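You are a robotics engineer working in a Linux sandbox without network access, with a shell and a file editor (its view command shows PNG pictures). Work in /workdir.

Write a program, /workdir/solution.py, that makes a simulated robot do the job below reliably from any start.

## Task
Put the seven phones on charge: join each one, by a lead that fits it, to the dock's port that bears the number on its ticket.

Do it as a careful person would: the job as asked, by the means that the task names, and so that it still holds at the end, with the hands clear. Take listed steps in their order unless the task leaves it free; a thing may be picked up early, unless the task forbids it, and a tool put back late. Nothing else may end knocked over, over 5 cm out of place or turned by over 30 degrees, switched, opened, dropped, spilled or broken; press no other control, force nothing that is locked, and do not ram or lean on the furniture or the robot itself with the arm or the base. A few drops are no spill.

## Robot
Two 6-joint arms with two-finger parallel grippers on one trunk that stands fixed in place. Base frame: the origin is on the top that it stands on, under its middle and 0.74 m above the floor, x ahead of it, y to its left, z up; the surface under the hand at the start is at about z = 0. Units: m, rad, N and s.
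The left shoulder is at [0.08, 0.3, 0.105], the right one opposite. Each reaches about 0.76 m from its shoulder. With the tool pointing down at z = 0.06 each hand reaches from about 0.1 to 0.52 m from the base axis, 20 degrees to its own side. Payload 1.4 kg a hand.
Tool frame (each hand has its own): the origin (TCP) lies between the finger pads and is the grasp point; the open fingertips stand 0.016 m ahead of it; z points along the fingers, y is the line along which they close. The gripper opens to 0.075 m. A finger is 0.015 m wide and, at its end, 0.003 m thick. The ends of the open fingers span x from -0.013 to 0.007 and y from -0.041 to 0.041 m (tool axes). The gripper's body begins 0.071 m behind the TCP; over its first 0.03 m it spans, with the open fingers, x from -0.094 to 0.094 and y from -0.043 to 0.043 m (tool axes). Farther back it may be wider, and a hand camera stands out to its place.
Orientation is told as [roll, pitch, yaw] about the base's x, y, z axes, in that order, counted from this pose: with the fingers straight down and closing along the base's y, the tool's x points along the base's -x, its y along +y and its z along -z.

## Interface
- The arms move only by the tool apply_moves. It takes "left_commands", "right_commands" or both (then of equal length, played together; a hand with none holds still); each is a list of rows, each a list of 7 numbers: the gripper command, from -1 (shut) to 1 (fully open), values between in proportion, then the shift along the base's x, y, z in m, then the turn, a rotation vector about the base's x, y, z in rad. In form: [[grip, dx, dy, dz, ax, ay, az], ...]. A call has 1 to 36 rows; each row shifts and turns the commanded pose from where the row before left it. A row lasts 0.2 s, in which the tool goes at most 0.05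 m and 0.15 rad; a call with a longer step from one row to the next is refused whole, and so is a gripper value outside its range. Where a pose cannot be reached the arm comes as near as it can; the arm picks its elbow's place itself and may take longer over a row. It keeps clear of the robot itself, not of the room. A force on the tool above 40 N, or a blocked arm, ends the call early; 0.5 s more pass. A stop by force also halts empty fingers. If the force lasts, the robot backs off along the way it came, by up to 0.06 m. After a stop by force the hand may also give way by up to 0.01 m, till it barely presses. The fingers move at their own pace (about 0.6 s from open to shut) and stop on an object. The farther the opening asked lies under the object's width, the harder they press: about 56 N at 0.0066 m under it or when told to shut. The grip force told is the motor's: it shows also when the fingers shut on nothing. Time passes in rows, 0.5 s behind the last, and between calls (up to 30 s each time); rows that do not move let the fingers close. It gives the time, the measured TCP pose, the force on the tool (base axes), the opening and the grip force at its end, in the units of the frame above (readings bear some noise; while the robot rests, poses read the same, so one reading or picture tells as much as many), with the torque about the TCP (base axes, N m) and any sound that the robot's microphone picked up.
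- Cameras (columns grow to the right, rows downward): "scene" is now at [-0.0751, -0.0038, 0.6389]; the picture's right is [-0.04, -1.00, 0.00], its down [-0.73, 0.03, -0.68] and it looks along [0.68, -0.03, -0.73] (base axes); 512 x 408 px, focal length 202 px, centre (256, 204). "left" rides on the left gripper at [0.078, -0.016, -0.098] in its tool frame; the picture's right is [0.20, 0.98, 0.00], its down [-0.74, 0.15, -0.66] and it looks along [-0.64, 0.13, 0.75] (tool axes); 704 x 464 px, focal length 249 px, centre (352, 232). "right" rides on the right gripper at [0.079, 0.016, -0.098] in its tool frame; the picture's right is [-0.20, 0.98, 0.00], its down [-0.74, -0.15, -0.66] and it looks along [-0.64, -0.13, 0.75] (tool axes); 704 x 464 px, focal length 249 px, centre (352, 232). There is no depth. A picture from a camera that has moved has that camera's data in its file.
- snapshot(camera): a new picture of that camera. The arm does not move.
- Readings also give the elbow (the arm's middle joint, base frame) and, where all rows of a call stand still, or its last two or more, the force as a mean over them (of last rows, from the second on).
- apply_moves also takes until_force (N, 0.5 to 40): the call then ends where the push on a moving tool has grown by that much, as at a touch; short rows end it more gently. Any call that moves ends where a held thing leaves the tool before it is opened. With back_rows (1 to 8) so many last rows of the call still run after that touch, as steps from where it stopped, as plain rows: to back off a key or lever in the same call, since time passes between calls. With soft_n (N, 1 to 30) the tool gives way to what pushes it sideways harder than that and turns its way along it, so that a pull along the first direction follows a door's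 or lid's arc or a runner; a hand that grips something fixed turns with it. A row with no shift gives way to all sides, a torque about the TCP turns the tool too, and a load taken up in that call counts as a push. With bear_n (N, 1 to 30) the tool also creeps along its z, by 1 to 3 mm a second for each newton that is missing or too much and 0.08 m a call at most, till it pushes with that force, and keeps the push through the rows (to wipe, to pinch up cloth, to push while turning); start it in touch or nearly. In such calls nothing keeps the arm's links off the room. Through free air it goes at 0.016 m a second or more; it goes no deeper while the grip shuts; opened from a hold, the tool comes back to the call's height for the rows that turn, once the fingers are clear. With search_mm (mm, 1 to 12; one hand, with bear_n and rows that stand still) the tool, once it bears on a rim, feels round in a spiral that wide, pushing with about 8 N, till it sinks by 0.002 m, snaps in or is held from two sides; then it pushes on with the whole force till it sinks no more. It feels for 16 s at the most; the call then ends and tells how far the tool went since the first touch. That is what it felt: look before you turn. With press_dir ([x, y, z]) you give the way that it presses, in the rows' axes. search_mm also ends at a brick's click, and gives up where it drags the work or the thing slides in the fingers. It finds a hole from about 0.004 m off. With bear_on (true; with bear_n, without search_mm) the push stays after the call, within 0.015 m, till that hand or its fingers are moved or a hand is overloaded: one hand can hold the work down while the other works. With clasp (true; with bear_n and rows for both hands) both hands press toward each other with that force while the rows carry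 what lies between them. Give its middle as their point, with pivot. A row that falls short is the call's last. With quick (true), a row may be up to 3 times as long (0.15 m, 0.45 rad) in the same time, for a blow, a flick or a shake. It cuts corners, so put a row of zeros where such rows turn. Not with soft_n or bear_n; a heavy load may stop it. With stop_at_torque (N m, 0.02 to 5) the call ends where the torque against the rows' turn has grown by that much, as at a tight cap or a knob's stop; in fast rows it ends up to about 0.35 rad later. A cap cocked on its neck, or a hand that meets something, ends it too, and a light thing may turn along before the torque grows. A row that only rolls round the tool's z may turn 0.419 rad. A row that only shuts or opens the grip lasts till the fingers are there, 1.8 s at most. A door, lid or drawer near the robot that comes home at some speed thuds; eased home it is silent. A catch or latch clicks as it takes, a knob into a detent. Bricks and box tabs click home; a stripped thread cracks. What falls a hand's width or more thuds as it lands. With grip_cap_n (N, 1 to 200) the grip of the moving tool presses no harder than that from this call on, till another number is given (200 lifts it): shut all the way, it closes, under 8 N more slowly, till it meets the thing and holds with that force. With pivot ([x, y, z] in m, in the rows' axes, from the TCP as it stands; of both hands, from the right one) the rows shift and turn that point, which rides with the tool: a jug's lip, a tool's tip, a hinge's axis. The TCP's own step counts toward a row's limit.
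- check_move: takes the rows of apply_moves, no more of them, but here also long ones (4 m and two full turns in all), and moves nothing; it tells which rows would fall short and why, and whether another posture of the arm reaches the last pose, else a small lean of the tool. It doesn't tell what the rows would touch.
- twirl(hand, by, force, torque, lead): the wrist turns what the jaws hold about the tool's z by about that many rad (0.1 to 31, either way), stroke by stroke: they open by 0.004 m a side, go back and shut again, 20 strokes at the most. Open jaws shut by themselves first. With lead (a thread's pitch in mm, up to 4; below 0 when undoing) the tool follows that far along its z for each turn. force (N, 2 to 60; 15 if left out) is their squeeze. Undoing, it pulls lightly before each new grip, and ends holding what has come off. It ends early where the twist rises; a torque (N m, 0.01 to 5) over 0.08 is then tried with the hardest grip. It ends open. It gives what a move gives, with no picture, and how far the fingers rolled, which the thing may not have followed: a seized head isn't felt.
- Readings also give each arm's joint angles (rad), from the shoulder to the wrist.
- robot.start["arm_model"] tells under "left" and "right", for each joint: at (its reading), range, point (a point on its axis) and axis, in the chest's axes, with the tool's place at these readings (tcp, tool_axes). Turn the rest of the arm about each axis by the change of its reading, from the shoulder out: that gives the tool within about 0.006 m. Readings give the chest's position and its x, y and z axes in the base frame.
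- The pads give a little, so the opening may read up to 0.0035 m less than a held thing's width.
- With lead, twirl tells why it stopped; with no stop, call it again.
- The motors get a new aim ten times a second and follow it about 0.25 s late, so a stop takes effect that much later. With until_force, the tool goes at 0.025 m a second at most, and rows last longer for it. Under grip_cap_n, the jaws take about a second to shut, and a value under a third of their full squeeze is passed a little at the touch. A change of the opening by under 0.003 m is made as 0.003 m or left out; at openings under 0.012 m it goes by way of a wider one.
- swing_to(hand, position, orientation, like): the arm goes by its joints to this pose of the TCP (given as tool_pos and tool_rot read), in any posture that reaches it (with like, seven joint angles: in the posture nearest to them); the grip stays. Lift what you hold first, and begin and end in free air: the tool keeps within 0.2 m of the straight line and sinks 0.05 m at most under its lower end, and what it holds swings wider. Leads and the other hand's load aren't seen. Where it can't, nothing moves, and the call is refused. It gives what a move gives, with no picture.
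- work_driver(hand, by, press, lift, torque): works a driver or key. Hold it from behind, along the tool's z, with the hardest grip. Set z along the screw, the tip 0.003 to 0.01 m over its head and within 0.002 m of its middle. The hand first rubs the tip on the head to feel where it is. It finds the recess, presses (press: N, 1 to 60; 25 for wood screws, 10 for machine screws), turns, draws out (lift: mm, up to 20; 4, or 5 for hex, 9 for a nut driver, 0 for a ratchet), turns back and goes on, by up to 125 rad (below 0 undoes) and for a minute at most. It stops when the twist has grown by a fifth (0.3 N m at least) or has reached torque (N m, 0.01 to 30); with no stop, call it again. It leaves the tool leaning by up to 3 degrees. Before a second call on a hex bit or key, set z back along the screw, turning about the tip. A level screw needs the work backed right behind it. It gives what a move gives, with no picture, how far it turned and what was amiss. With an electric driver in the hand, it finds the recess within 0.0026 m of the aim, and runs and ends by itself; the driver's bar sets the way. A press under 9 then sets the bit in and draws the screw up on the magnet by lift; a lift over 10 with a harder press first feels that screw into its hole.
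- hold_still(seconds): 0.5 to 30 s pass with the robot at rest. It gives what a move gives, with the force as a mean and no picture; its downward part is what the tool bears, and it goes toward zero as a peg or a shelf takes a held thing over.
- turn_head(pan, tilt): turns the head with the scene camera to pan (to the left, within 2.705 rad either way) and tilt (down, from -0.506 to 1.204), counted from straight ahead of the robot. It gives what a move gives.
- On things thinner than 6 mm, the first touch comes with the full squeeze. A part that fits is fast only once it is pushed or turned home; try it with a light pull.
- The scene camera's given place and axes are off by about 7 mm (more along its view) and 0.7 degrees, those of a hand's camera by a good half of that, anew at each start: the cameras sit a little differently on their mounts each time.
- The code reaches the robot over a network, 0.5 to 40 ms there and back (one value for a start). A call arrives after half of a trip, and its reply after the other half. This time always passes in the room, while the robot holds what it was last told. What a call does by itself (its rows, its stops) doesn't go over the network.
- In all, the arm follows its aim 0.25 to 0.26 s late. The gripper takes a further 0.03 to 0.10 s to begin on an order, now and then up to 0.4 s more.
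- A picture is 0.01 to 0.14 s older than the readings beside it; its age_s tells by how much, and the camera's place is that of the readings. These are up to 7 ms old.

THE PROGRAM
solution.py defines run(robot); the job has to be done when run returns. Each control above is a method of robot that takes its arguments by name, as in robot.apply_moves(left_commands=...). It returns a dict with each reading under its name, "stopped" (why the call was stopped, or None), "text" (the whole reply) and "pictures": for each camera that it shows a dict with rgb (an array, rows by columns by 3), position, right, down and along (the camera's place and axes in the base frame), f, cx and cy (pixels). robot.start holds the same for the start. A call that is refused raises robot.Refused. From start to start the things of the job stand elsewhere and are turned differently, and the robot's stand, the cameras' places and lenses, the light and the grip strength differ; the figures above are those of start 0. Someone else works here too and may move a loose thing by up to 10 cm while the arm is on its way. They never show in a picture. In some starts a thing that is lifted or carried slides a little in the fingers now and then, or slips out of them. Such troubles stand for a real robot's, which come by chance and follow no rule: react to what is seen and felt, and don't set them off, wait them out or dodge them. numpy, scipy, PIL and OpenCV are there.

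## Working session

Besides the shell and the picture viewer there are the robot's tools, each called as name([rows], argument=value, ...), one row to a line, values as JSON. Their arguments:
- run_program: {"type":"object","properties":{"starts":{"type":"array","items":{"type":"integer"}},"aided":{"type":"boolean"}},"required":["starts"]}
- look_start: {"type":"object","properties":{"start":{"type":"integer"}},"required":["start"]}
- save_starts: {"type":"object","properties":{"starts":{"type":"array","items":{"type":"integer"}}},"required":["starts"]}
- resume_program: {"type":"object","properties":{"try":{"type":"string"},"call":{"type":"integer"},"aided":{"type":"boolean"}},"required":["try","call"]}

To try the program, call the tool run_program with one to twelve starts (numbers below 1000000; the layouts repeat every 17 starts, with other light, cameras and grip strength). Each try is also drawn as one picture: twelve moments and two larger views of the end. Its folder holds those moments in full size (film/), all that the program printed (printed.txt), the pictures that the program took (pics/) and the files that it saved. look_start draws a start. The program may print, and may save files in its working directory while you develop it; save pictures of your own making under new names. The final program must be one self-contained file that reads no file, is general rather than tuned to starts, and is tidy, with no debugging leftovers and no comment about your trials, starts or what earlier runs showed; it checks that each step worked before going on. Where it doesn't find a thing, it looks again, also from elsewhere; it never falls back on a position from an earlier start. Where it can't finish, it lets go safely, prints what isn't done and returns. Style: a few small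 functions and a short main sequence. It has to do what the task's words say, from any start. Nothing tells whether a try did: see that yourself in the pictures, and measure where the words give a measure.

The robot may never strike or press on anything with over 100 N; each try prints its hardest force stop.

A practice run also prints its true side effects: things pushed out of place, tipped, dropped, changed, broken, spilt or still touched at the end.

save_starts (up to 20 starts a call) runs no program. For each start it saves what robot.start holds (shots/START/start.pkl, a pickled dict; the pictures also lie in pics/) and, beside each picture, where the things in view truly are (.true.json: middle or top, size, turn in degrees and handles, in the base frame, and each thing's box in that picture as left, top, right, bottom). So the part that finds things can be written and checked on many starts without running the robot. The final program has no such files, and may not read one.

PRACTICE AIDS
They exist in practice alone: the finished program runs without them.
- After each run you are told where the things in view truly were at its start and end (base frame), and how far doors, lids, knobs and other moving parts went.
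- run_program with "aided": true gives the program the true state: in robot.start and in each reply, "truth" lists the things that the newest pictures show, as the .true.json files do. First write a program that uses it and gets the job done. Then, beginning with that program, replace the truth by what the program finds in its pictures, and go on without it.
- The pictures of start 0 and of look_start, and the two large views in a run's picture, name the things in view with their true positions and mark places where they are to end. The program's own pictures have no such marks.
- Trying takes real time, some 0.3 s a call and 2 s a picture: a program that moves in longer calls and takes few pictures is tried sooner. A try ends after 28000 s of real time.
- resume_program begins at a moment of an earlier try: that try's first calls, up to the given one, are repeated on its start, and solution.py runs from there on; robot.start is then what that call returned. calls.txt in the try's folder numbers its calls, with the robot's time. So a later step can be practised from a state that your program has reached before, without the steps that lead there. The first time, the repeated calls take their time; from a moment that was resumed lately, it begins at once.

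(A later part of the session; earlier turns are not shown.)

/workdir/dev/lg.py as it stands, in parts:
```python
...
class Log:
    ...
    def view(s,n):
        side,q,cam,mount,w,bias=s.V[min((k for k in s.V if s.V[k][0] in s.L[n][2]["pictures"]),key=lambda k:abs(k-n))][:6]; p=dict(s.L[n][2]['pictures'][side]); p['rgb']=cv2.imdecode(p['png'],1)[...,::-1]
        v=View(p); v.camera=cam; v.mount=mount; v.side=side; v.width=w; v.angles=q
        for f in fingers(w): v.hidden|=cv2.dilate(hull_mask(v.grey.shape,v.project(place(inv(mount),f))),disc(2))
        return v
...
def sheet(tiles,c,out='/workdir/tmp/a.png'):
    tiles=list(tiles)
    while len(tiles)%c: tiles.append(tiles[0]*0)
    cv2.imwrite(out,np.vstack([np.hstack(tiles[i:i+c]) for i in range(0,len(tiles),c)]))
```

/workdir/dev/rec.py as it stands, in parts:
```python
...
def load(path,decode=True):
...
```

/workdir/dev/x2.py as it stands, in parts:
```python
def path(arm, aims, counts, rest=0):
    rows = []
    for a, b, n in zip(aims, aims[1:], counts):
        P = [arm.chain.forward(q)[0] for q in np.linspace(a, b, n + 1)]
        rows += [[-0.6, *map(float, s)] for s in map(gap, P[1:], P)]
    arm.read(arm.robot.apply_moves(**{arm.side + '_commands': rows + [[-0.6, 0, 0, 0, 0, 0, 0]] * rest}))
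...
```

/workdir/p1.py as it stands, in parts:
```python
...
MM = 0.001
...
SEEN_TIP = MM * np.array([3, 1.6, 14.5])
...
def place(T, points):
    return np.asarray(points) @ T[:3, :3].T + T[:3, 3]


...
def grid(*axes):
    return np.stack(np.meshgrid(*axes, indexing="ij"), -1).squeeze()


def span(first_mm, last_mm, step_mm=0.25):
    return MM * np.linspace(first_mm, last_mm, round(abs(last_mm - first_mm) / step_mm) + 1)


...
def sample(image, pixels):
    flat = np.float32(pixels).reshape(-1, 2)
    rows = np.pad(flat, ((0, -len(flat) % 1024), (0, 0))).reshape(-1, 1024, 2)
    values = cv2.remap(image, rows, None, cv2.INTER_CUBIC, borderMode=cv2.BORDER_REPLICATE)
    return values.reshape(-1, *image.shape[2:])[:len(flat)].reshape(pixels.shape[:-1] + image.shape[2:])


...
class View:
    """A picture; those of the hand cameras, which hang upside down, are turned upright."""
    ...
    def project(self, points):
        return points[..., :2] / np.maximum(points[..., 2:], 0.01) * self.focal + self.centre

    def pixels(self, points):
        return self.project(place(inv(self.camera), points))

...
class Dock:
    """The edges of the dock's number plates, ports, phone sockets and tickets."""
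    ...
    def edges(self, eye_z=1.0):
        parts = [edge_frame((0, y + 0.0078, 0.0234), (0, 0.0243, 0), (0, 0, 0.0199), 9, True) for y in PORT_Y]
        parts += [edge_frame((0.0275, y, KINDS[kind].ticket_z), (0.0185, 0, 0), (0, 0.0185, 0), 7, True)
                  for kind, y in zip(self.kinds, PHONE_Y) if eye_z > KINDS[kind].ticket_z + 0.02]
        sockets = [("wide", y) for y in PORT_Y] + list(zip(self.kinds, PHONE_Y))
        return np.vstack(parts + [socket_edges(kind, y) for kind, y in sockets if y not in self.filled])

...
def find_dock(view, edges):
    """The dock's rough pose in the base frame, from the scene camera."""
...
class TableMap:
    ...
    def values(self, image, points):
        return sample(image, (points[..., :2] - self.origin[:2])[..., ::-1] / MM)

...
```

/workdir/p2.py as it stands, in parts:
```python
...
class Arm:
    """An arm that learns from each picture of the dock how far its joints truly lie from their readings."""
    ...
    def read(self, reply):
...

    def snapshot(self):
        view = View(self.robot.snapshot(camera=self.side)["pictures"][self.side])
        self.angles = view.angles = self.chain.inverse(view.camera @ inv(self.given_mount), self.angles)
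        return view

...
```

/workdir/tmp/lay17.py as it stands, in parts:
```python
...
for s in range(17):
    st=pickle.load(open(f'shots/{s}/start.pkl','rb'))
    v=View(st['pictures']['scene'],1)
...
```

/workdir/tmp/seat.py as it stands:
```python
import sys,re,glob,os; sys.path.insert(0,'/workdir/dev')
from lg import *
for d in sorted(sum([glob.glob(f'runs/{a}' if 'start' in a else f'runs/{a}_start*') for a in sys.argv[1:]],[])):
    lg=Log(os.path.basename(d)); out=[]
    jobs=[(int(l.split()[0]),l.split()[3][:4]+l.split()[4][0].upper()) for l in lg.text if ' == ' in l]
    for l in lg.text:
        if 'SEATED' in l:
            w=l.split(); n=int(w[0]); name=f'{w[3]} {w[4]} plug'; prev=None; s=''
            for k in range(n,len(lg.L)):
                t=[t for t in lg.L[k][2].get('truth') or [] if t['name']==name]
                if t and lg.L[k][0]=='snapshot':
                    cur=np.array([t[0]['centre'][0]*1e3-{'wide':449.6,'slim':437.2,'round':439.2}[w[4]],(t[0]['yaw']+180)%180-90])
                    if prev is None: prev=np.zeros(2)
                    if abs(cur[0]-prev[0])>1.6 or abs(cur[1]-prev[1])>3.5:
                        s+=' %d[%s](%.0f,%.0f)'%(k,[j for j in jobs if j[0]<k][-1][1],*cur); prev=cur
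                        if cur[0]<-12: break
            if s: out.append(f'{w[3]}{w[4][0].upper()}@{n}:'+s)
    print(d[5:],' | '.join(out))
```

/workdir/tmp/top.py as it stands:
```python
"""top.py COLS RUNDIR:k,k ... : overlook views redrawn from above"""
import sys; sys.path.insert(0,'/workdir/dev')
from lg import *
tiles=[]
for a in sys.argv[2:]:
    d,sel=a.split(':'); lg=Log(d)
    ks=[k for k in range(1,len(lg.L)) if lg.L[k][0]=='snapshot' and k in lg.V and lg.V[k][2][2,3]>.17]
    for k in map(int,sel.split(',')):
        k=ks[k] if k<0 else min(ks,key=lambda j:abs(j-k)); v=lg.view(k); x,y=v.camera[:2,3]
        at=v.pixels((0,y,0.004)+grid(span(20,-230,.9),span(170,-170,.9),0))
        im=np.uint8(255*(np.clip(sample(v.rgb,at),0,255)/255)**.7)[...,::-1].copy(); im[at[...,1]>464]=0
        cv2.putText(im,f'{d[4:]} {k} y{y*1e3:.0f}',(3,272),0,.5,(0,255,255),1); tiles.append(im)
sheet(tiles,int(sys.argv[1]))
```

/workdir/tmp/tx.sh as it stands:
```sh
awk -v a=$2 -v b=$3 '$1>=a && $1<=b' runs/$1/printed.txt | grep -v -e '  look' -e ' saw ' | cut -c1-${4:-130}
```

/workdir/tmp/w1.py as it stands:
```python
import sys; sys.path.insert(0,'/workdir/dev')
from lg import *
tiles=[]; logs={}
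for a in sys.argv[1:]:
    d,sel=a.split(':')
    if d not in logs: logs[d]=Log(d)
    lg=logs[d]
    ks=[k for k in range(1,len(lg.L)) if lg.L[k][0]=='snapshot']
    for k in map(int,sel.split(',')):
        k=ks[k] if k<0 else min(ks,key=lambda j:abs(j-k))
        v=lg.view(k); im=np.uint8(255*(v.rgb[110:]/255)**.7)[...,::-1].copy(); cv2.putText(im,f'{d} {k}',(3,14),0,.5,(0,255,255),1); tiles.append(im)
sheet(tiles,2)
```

View /workdir/tmp/a.png

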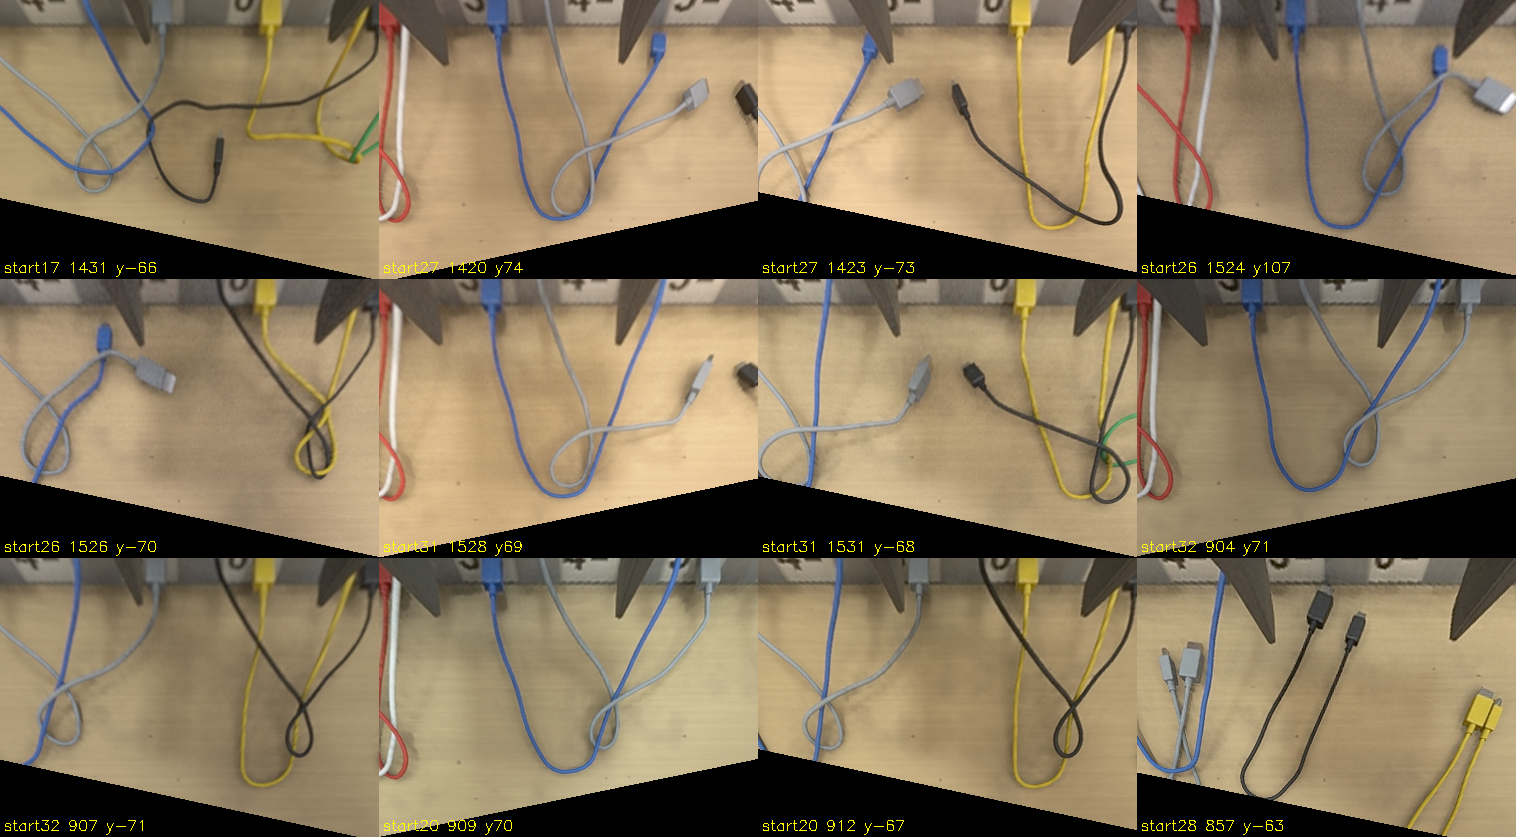

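```bash
cd /workdir; cat > tmp/pf.py <<'E'
import re,glob,sys,numpy as np
np.set_printoptions(precision=1,suppress=True,linewidth=200)
def arrs(l): return [np.array(x.split(),float) for x in re.findall(r'\[([-\d\. e]+)\]',l)]
f=lambda a:','.join('%.1f'%v for v in a)
for d in sum([sorted(glob.glob(f'runs/{a}_start*')) for a in sys.argv[1:]],[]):
    for part in open(d+'/printed.txt').read().split(' == ')[1:]:
        w=part.split(); P=part.split(' peck ')[1:]
        if len(P)<4 and not (P and 'SEATED' not in part): continue
        n=[l for l in part.split('\n') if ' nose ' in l]; h=[l for l in part.split('\n') if ' held [' in l][0]
        print(d[9:],h.split()[0],w[0],w[1],'held',f(arrs(h)[0][[0,1,2,5]]),'nose',n[-1].split()[3],n[-1].split()[5],*[f(a) for a in arrs(n[-1])])
        o=[]
        for p in P:
            g=[arrs(l) for l in p.split('\n') if ' go ' in l]; m=max(g,key=lambda a:a[0][0])
            o.append(f(g[0][0][:3])+'>%.1f'%m[0][0]+(' t'+f(g[0][1][1:3])+'>%.1f'%m[1][0] if len(g[0])>2 and len(m)>2 else ''))
        print('     ',' | '.join(o))
E
python tmp/pf.py 024; python tmp/seat.py 020 | cut -c1-400
```

```text
start17 441 green wide held 16.6,0.9,-30.9,-0.0 nose 2.0 0.0149
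      -1.2,-0.6,2.3>-0.4 | -2.0,-0.4,1.9>-0.4 | -1.9,-0.4,1.9>-0.8 | -3.7,0.5,-6.9>-3.3 | -1.1,-0.6,1.7>-0.7 | -3.6,2.4,-3.9>-3.1 | -3.3,1.3,-1.8>-3.0
start21 254 red slim held 12.7,1.0,-27.9,-0.0 nose 1.8 0.0109 5.1,1.6,1.0,-0.5,-3.6,1.6
      -4.8,-0.2,0.5>-4.6 t0.8,-0.2>0.8 | -4.9,-0.1,1.1>-4.6 t1.8,-0.4>0.8 | -5.5,0.8,-0.2>-5.4 t1.8,-1.4>-0.2 | -4.9,-0.2,1.0>-4.7 t1.8,-0.4>0.8 | -5.6,1.6,-0.4>-5.6 t2.6,-1.4>-0.2 | -5.2,-1.8,1.3>-4.2 t-0.4,0.6>0.8 | -5.1,0.4,0.0>0.9 t1.6,-1.4>5.8
start22 557 black slim held 13.7,-0.8,-28.3,-0.4 nose 1.0 0.0112 0.7,-0.3,0.9,0.2,9.5,-0.1
      -0.3,1.7,1.2>3.2 t2.0,0.2>2.6 | 0.1,0.1,1.4>3.3 t-0.0,0.2>2.6 | 3.4,-0.1,1.1>3.6 t-0.0,0.2>3.6 | -0.4,0.6,-2.9>-0.2 t1.0,-4.1>-0.5 | -0.3,-3.4,-0.5>-0.2 t-3.0,-2.1>-0.5 | -0.1,1.0,1.3>3.7 t1.0,0.2>3.6 | 3.8,-0.2,1.0>4.0 t-0.0,0.2>3.6
start24 464 green wide held 15.1,1.6,-29.0,0.3 nose 2.3 0.015
      0.4,-0.7,1.3>0.8 | 0.5,0.3,0.7>0.9 | 1.6,-0.7,3.5>2.7 | -0.1,-0.9,-5.2>0.3 | 0.2,-2.7,-0.4>0.3 | -0.1,2.1,0.3>0.3 | 1.6,-0.5,3.6>2.9
start25 419 green wide held 17.0,-1.1,-30.4,-0.1 nose 1.5 0.0149
      0.3,0.3,-1.4>1.9 | -0.5,-0.6,-1.0>1.9 | -1.3,-1.3,3.0>-0.8 | -0.3,-0.9,-1.5>1.8 | -0.1,-1.1,-0.0>3.2 | -1.3,2.0,0.4>-0.9 | -0.6,-1.0,-0.7>3.5
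start26 273 blue wide held 16.0,-4.2,-30.5,-0.1 nose 0.8 0.0148 0.2,-0.1,0.8,0.6,-0.9,-1.0
      0.8,1.0,0.0>2.8 t1.1,0.3>2.3 | 0.1,-1.4,-1.4>0.1 t-1.9,-1.0>0.3 | -0.3,1.2,3.6>0.2 t1.4,4.3>0.3 | 1.0,0.8,-0.0>2.8 t1.4,0.3>2.3 | -0.3,-3.0,-1.3>0.1 t-2.6,-0.7>0.3 | -0.2,1.9,-0.7>0.2 t2.4,-0.7>0.3 | 0.4,-0.6,-0.0>9.2 t-0.6,0.3>9.3
start26 471 yellow wide held 16.5,-1.2,-30.3,-0.0 nose 1.0 0.0148
      -0.3,0.5,0.3>3.0 | -1.6,-1.9,-0.9>-1.4 | -0.7,-0.8,1.1>3.0 | -1.1,0.5,-1.0>7.7
start27 620 grey wide held 21.2,3.0,-35.0,1.1 nose -0.2 0.0144 -1.8,-3.3,-0.6,4.3,1.1,-10.6
      1.1,0.4,0.8>1.5 t-5.3,-0.3>-0.1
start27 717 grey wide held 13.7,2.7,-28.1,0.4 nose 2.5 0.0149 -0.6,0.0,0.2,0.4,13.8,0.6
      1.4,-0.1,4.0>2.8 t-0.2,0.1>1.8 | 0.2,1.6,-2.1>0.4 t1.8,-5.9>-0.2 | 0.6,-0.2,1.3>0.9 t-0.2,-2.9>-0.2 | 0.3,-0.6,-2.2>0.5 t-1.2,-5.9>-0.2 | 0.4,2.4,-0.2>0.5 t1.8,-3.9>-0.2 | 0.2,-2.8,-0.3>0.5 t-3.2,-3.9>-0.2 | 0.2,0.7,-0.7>0.5 t0.8,-4.9>-0.2
start31 738 grey wide held 15.0,-0.0,-29.3,0.1 nose 0.8 0.0148 0.6,0.0,-0.6,-0.3,7.9,-0.1
      0.2,-0.1,1.8>1.4 t0.6,0.6>2.1 | -0.5,0.5,1.9>1.4 t1.6,0.6>2.1 | -0.4,0.5,1.9>1.4 t1.6,0.6>2.1 | -1.1,-1.1,-3.3>-1.1 t-0.4,-5.4>0.1 | 0.3,-0.6,1.5>1.5 t0.6,-0.1>2.1 | -1.0,0.7,-1.3>-0.9 t1.6,-2.1>0.1 | -0.5,0.6,1.5>1.6 t1.6,-0.1>2.1
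start31 1328 black slim held 14.2,-0.8,-27.8,-0.0 nose 2.5 0.0113 1.7,-0.1,-0.1,-0.7,15.3,-0.4
      -1.2,0.2,-1.4>-1.1 t0.3,-4.3>-0.7 | -0.8,1.5,3.3>1.1 t2.3,-0.0>1.3 | -0.9,-0.8,1.3>-0.8 t-0.7,-2.3>-0.7 | -1.2,0.7,-3.4>-0.6 t1.3,-6.3>0.3 | -1.1,-0.5,-1.1>-1.0 t0.3,-4.3>-0.7 | -1.0,2.0,0.8>-0.9 t2.3,-2.3>-0.7 | -1.1,0.7,-0.8>-1.1 t1.3,-4.3>-0.7
start31 1434 black slim held 10.5,0.2,-28.1,0.4 nose 2.8 0.0113 2.3,0.2,-0.4,-0.8,14.7,0.2
      -2.0,1.3,-1.4>-1.9 t2.8,-5.3>-0.7 | -1.9,-0.2,1.4>-1.8 t0.8,-2.3>-0.7 | -1.2,-1.5,2.5>0.4 t-0.4,-1.3>1.4 | 1.6,-0.2,-5.6>3.5 t0.6,-8.8>5.4 | -1.9,1.1,1.9>-1.7 t1.6,-1.0>-0.7 | -2.0,2.2,-1.4>-2.0 t2.6,-4.0>-0.7 | -1.3,0.6,1.9>0.4 t1.6,-1.0>1.4
020_start1 yellowR@119: 962[yellW](-2,1) | whiteS@382: 789[redW](-1,-12) 819[redW](-2,-7)
020_start10 blueS@211: 236[greyR](-1,6) 696[greyW](-1,2) 704[greyW](-1,-4) | greyR@301: 667[greyW](-1,4) 672[greyW](-1,0) | whiteS@400: 830[redW](-1,-5) | blackW@574: 598[yellW](-3,-12)
020_start11 
020_start2 
020_start3 blackS@163: 471[blacW](-1,4) 511[yellW](-1,8) 514[yellW](-1,14) 517[yellW](-1,6) 526[yellW](-2,12) 553[yellW](-2,6) | blueS@212: 685[blueW](-2,10) | greyW@673: 695[blueW](-1,-4)
020_start4 blackS@179: 461[blacW](-1,10) 567[yellW](-100,74) | greyR@287: 676[greyW](-2,1)
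020_start5 blackS@174: 444[blacW](-2,8) 527[yellW](-2,17) 547[yellW](-2,4) | greyR@266: 716[blueW](-2,-2) | blackW@498: 522[yellW](-3,-11) | greyW@646: 716[blueW](-2,-10) 718[blueW](-3,-16)
020_start6 
020_start7 blackS@167: 589[yellW](-0,4) 1007[yellW](-0,0) | blackW@535: 589[yellW](-2,-11) 615[yellW](-160,-62) | greyW@688: 712[blueW](-2,-5)
020_start8 greyW@702: 724[blueW](-3,-11)
```

```bash
cd /workdir; bash tmp/tx.sh 024_start28 385 480 150 | grep -v -e lag | cut -d' ' -f1,3- | head -36; grep -e drawback runs/024_start28/printed.txt | tail -6;  python tmp/w1.py 024_start28:389,400,690,702
```

```text
389   drawback -0.3 room 27
389 == yellow wide try 0 [-95 -173 -28] to [0 -132 0] q1.24 ('right', 0, 0.72, 23, True)
396   down [4.2 3.6 13.1 -0.1 -1.3 0.7]
398   down [4.7 3.7 12.9 -0.2 -1.4 1.]
402   held [6.2 6.9 -35.1 2.4 44.1 -2.] width 0.0 tip z 0.0137
406   drawback 0.9 room 28
406 == yellow wide try 1 [-92 -171 -23] to [0 -132 0] q1.29 ('right', -0.4, 0.72, 23, True)
408   wide search
413   down [0.4 2.9 12.8 -0.5 -0. 1.1]
415   down [0.1 3.3 12.6 -0.9 -0.5 1.5]
419   held [12. -3.5 -39.5 -0.4 43. -1.3] width 0.0 tip z 0.013
423   wide search
423   drawback -0.3 room 28
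423 == yellow wide try 2 [-93 -170 -23] to [0 -132 0] q1.26 ('right', 0, 0.72, 23, True)
430   down [3.7 5.2 10.9 0.1 -1.1 0.7]
432   down [4.1 5.4 10.9 -0.1 -1. 1.1]
436   held [9.4 -9.9 -34.4 -1.1 42.7 -1.2] width 0.0 tip z 0.0112
440   drawback 6.4 room 33
440 == yellow wide try 3 [-95 -173 -22] to [0 -132 0] q1.26 ('right', 0, 0.45, 66, False)
447   down [1.4 1.3 9.2 0. -0.4 0.4]
449   down [1.6 1.3 8.9 0. -0.4 0.6]
453   held [55. -0.3 -47.6 0.3 27.1 -1.5] width 0.0 tip z 0.0071
457   drawback 0.9 room 20
457 == yellow wide try 4 [-97 -175 -17] to [0 -132 0] q1.20 ('right', 0.4, 0.72, 23, True)
462   wide search
464   down [1.3 2.2 11. 0.1 -0.3 0.3]
466   down [1.6 2.3 11. 0.1 -0.4 0.3]
469 !! right stopped in row 1 (right hand): the force on the tool passed its limit at 40 N (the readings are from after the stop); the commanded 
470   held [7.5 -5.2 -33.4 -0.7 42.6 -0.6] width 0.0119 tip z 0.0118
480   drawback 5.0 room 3
480 == yellow wide park 5 [-102 -202 -28] to [0 -132 0] q0.84 ('right', -0.4, 0.72, 23, True)
503 812s   drawback 3.6 room 3
690 1582s   drawback -0.3 room 26
709 1612s   drawback 0.9 room 11
726 1633s   drawback 5.4 room 29
749 1680s   drawback -0.3 room 6
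766 1699s   drawback 1.2 room 4
```

View /workdir/tmp/a.png

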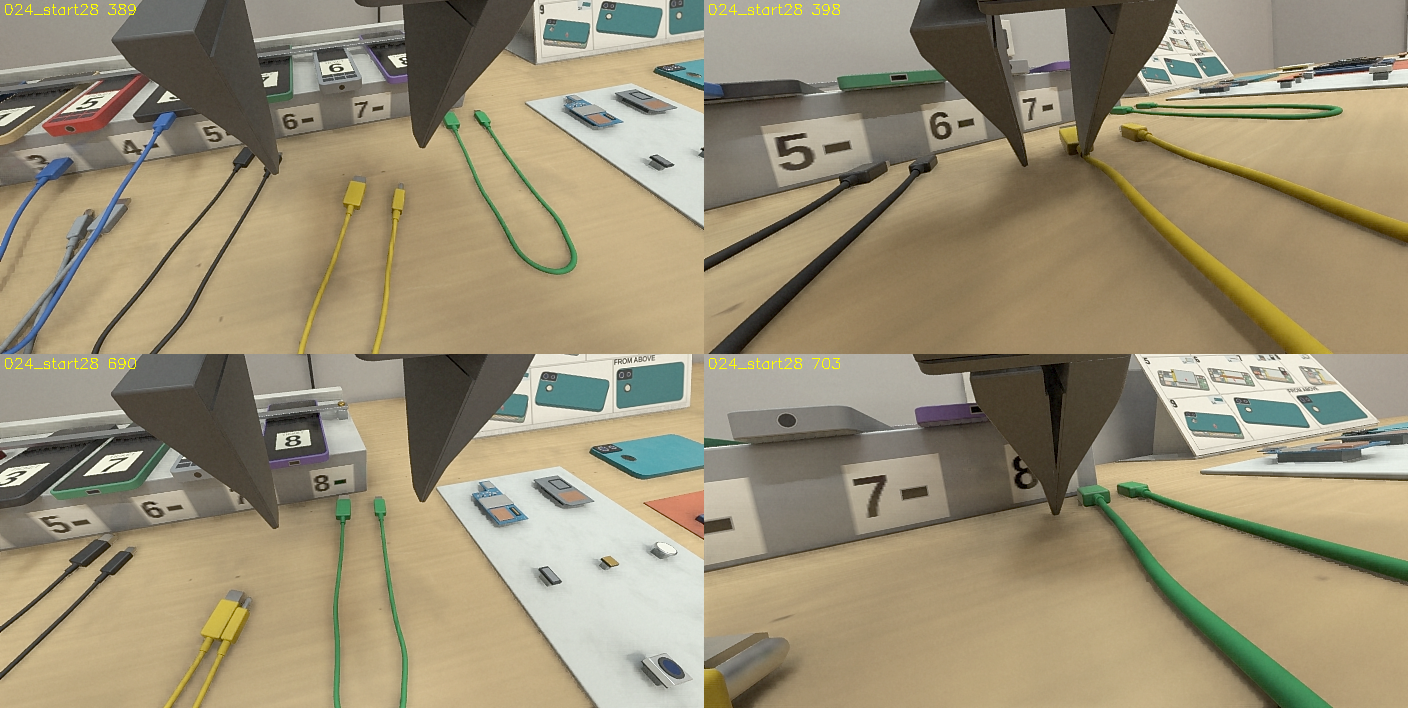

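```bash
cd /workdir; for d in runs/02[024]_start*; do echo -n "${d#runs/} "; grep mount $d/printed.txt | sed 's/.*mount //; s/ -\?0\. -\?0\. -\?0\.\]/]/' | tr '\n' ' '; echo; done | paste - - ; cat > tmp/cb.py <<'E'
import sys; sys.path.insert(0,'dev')
from lg import *
class R: pass
tiles=[]
for d,side in (('024_start28','right'),('024_start28','left'),('024_start27','right')):
    lg=Log(d); st=lg.L[0][2]
    for p in st['pictures'].values(): p['rgb']=cv2.imdecode(p['png'],1)[...,::-1]
    R.start=st; arm=Arm(R,side,Dock())
    ks=[k for k in range(1,24) if lg.L[k][0]=='snapshot' and side in lg.L[k][2]['pictures']][:4]
    vs=[]
    for k in ks:
        p=dict(lg.L[k][2]['pictures'][side]); p['rgb']=cv2.imdecode(p['png'],1)[...,::-1]; vs.append(View(p))
    for s in (1,-1):
        tip=(SEEN_TIP+(0,arm.width/2,0))*(1,s,1); around=vs[0].project(place(inv(arm.given_mount),tip))+grid(span(-30,30,.5),span(-45,25,.5))/MM
        for im in [v.grey for v in vs]+[np.max([v.grey for v in vs],0)]: tiles.append(np.uint8(np.clip(sample(im,around).T,0,255)))
        p=tiles[-1]; tiles.append(np.uint8(p>=np.percentile(p,(5,60)).mean())*255)
sheet(tiles,12)
E
python tmp/cb.py
```

```text
020_start1 left [-6.1 2.3 5.5] right [-0.6 0.7 -11.5] 	020_start10 left [-8.4 -2.2 2.1] right [0.4 -3.6 -2.7] 
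020_start11 left [-4.4 -2.3 -0.9] right [0.2 1.4 0.5] 	020_start2 left [-0.5 0.7 -4.3] right [1. -2.1 -1.6] 
020_start3 left [-6.5 -1.9 2.4] right [-6.8 -1.6 1.5] 	020_start4 left [-3. 0.8 3.9] right [-4.6 3.5 6.8] 
020_start5 left [3. 2.2 -7.2] right [-7.9 2.7 2.7] 	020_start6 left [-0.1 4. -2.3] right [2.4 1.4 -2.8] 
020_start7 left [-1.8 1.7 -3.5] right [-1. 1. -0.9] 	020_start8 left [-7.8 1.5 1.] right [-8.5 0.5 6.7] 
022_start0 left [-7.1 -3. 5.2] right [2.2 0.8 -0.] 	022_start1 left [-6.2 2.3 5.5] right [-0.6 0.7 -11.4] 
022_start12 left [4. 1.8 -1.8] right [-0.3 2.7 -2.8] 	022_start16 left [-6.1 3.1 -1.7] right [0.5 -3.3 -0.2] 
022_start2 left [-0.5 0.7 -4.3] right [1. -2.1 -1.6] 	022_start4 left [-3. 0.8 3.9] right [-4.6 3.5 6.8] 
022_start6 left [-0.1 4. -2.3] right [2.4 1.4 -2.9] 	022_start9 left [-1.9 -2.5 1.4] right [-1.1 -0.2 2.5] 
024_start17 left [4.2 -1.4 -3.8] right [1.2 3.9 1.5] 	024_start20 left [-2.6 -1. 2.8] right [-6.3 3.7 2.6] 
024_start21 left [-6.6 0.4 4.] right [-1.2 1.5 0.3] 	024_start22 left [0.9 -0. 3.6] right [-10.6 -2.3 5.] 
024_start24 left [0.5 1.5 -7.7] right [-2.3 -1.3 -2.4] 	024_start25 left [-3.2 -3. -0.8] right [-2.3 -0.6 1.8] 
024_start26 left [-6.2 0.7 -1.6] right [-4.4 -0.6 -1.6] 	024_start27 left [-2.3 1.5 -1.5] right [-7.2 -2.7 3.6] 
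024_start28 left [-3.9 -0.1 -1.8] right [10.5 6.9 -0.9] 	024_start30 left [0. -0.2 2.] right [-4.9 -1.8 3.5] 
024_start31 left [-5. -1.1 0.9] right [-1.4 1.4 -2.6] 	024_start32 left [-4.6 1.7 2.4] right [3. 1.6 -2.5] 
```

View /workdir/tmp/a.png

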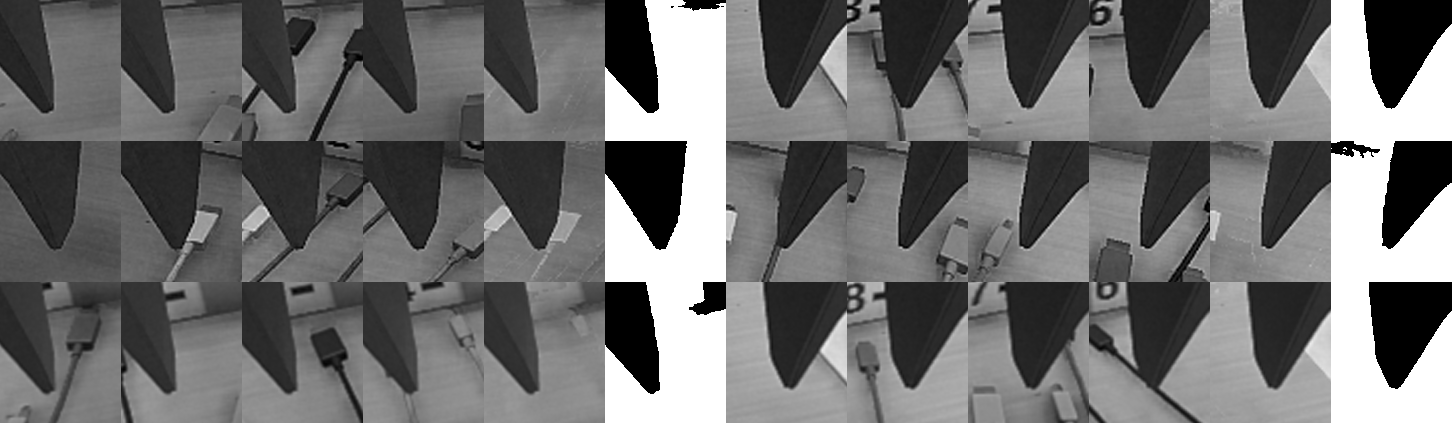

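```bash
cd /workdir; bash tmp/tx.sh 024_start26 842 862 100 | cut -d' ' -f1,3- | tr -s ' ' | cut -c1-40 | paste - - -; bash tmp/tx.sh 024_start30 618 634 100 | cut -d' ' -f1,3- | tr -s ' ' | cut -c1-40| paste - - -; bash tmp/tx.sh 024_start27 618 670 120 | cut -d' ' -f1,3- | tr -s ' ' | grep -v lag | tail -8; python tmp/top.py 4 024_start26:817,865 024_start30:612,654 024_start31:668,697 024_start27:611 024_start24:764 024_start17:271,415 024_start25:410 024_start24:455
```

```text
842 down [-0.4 -2.3 4. -0.1 -0.4 -0.3]	844 held [16.7 2.6 -31.3 0.2 41.9 0.2] w	845 lag [2. -2.7 11.8 -1.5 -0.9 -0.]
846 lag [0.3 1.5 -3.2 0.6 0.4 -0.2]	847 lag [0.6 -0.1 -3.1 0.7 0.5 -0.4]	848 lag [0.8 -0.7 -4.1 0.8 0.5 -0.2]
849 lag [0.6 -1.4 -4.1 0.7 0.1 -0.3]	850 lag [10.3 -14.6 3.2 1. 0.2 -0.2]	851 lag [29.4 -47.1 21.8 1.3 0.3 -0.2]
852 lay [-88 -45 0] 	853 lag [1. -1.8 0.1 0.2 0.2 -0.]	854 lag [0.9 -0.3 -0.8 0. -0.8 -0.3]
855 lag [1.9 -3. 1.3 -0. -1.2 -0.1]	856 lag [1.9 -2.5 -3.6 0.1 -0.2 0.3]	857 lag [0.4 -3.4 -1.4 -0.4 -0.2 0.1]
858 lag [1.8 -1.4 1.8 -0.6 -0.2 -0.1]	859 lag [1.6 -1.2 -1.5 -0.3 -0.1 -0.1]	
619 down [8.1 -5.7 10. -1.3 -2.4 -0.1]	621 down [9.7 -5.9 9.2 -1.2 -2.8 0.1]	625 held [12.5 0.3 -27. -0.3 43.5 -0.2] 
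626 lag [5.8 -2.6 12.3 -0.8 -2.1 0.3]	627 lag [-2.1 -2.4 -2.2 -0.2 0.8 -0.2]	628 lag [-14.2 -11.8 3. -2.4 2.8 -1.8]
629 !! left heard: pop	629 lag [-3.8 -1.2 -2.9 -0. 1.5 -0.3]	630 lag [-0.4 1. -1.5 0.9 0.1 -0.1]
631 lag [0. -0.5 -0.9 0.9 -0.2 -0.]	632 lag [1.6 -0.1 -2.5 0.8 0.1 -0.1]	633 lag [1.3 -0.1 -4.1 0.8 0.3 -0.2]
634 lag [0.6 0.5 -3.8 0.8 0.4 -0.5]		
635 go 4 [-5.8 -2.1 1. -0.2 -0.3 0.] true [-6.9 -7. -0. 0.1 1. -9.] [-2.7 2.2 -0.7]
637 go 4 [-5.9 -1. -0.2 -0.1 0.1 0.1] true [-7. -7.3 -1. 0.1 1. -10.] [-2.7 4.3 -0.1]
637 peck [0. 0.]
639 go 12 [1.1 0.4 0.8 0.4 0.3 -0.1] true [0. -5.3 -0.3 0.2 2. -10.] [-2.9 0.9 0.6]
641 go 39 [1.3 0.6 0.9 0.8 0.3 -0.5] true [-0. -5.6 -0.3 0.2 2. -11.] [-7.4 0.9 2.3]
643 go 63 [1.5 0.9 1. 1.2 0.3 -1.] true [-0.1 -4.9 -0.3 0.2 2. -12.] [-10.1 -1.3 3.6]
645 go 8 [0.5 1.5 0.3 0.6 0.6 -0.3] true [0.2 -0.8 0.2 -0.1 -3. -5.] [-0.7 -0.9 1.1]
645 lay [-88 -43 0] 
```

View /workdir/tmp/a.png

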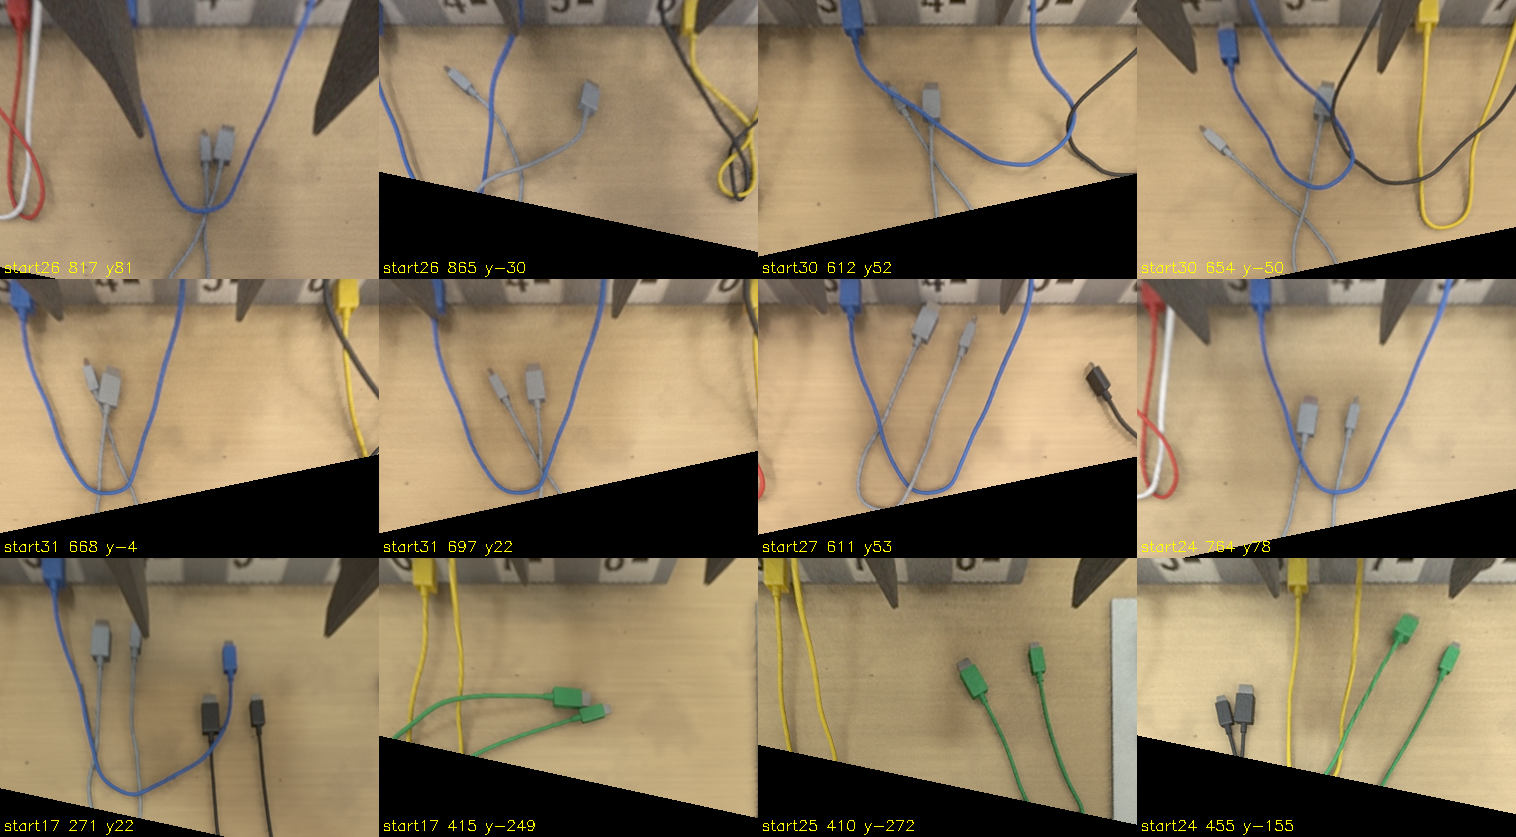

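```bash
cd /workdir; grep ' == ' runs/024_start30/printed.txt | sed -n 7,10p | cut -c1-90; cat > tmp/sc.py <<'E'
import sys,pickle; sys.path.insert(0,'dev')
from lg import *
tiles=[]
for s in map(int,sys.argv[1:]):
    st=pickle.load(open(f'shots/{s}/start.pkl','rb')); v=View(st['pictures']['scene'],1); cam=v.camera.copy()
    D=find_dock(v,Dock().edges()); v.camera=inv(D)@cam
    at=v.pixels((0,0,0.003)+grid(span(0,-330,1.7),span(400,-400,1.7),0))
    im=np.uint8(255*(np.clip(sample(v.rgb,at),0,255)/255)**.8)[...,::-1].copy(); cv2.putText(im,str(s),(3,185),0,.6,(0,0,255),2); tiles.append(im)
sheet(tiles,3,'/workdir/tmp/b.png')
E
python tmp/sc.py $(seq 0 16); python tmp/top.py 4 024_start30:228,266,458,550
```

```text
228 314s == blue wide try 0 [-92 7 15] to [0 132 0] q1.28 ('left', 0, 0.72, 23, True)
265 353s == blue slim try 0 [-48 -40 -22] to [-13 0 0] q1.10 ('left', 0, 0.72, 19, True)
301 397s == yellow wide try 0 [-63 -157 20] to [0 -132 0] q1.18 ('right', 0, 0.72, 23, Tru
338 442s == yellow round try 0 [-48 -197 -7] to [-13 -176 0] q1.09 ('right', 0, 0.72, 19, 
```

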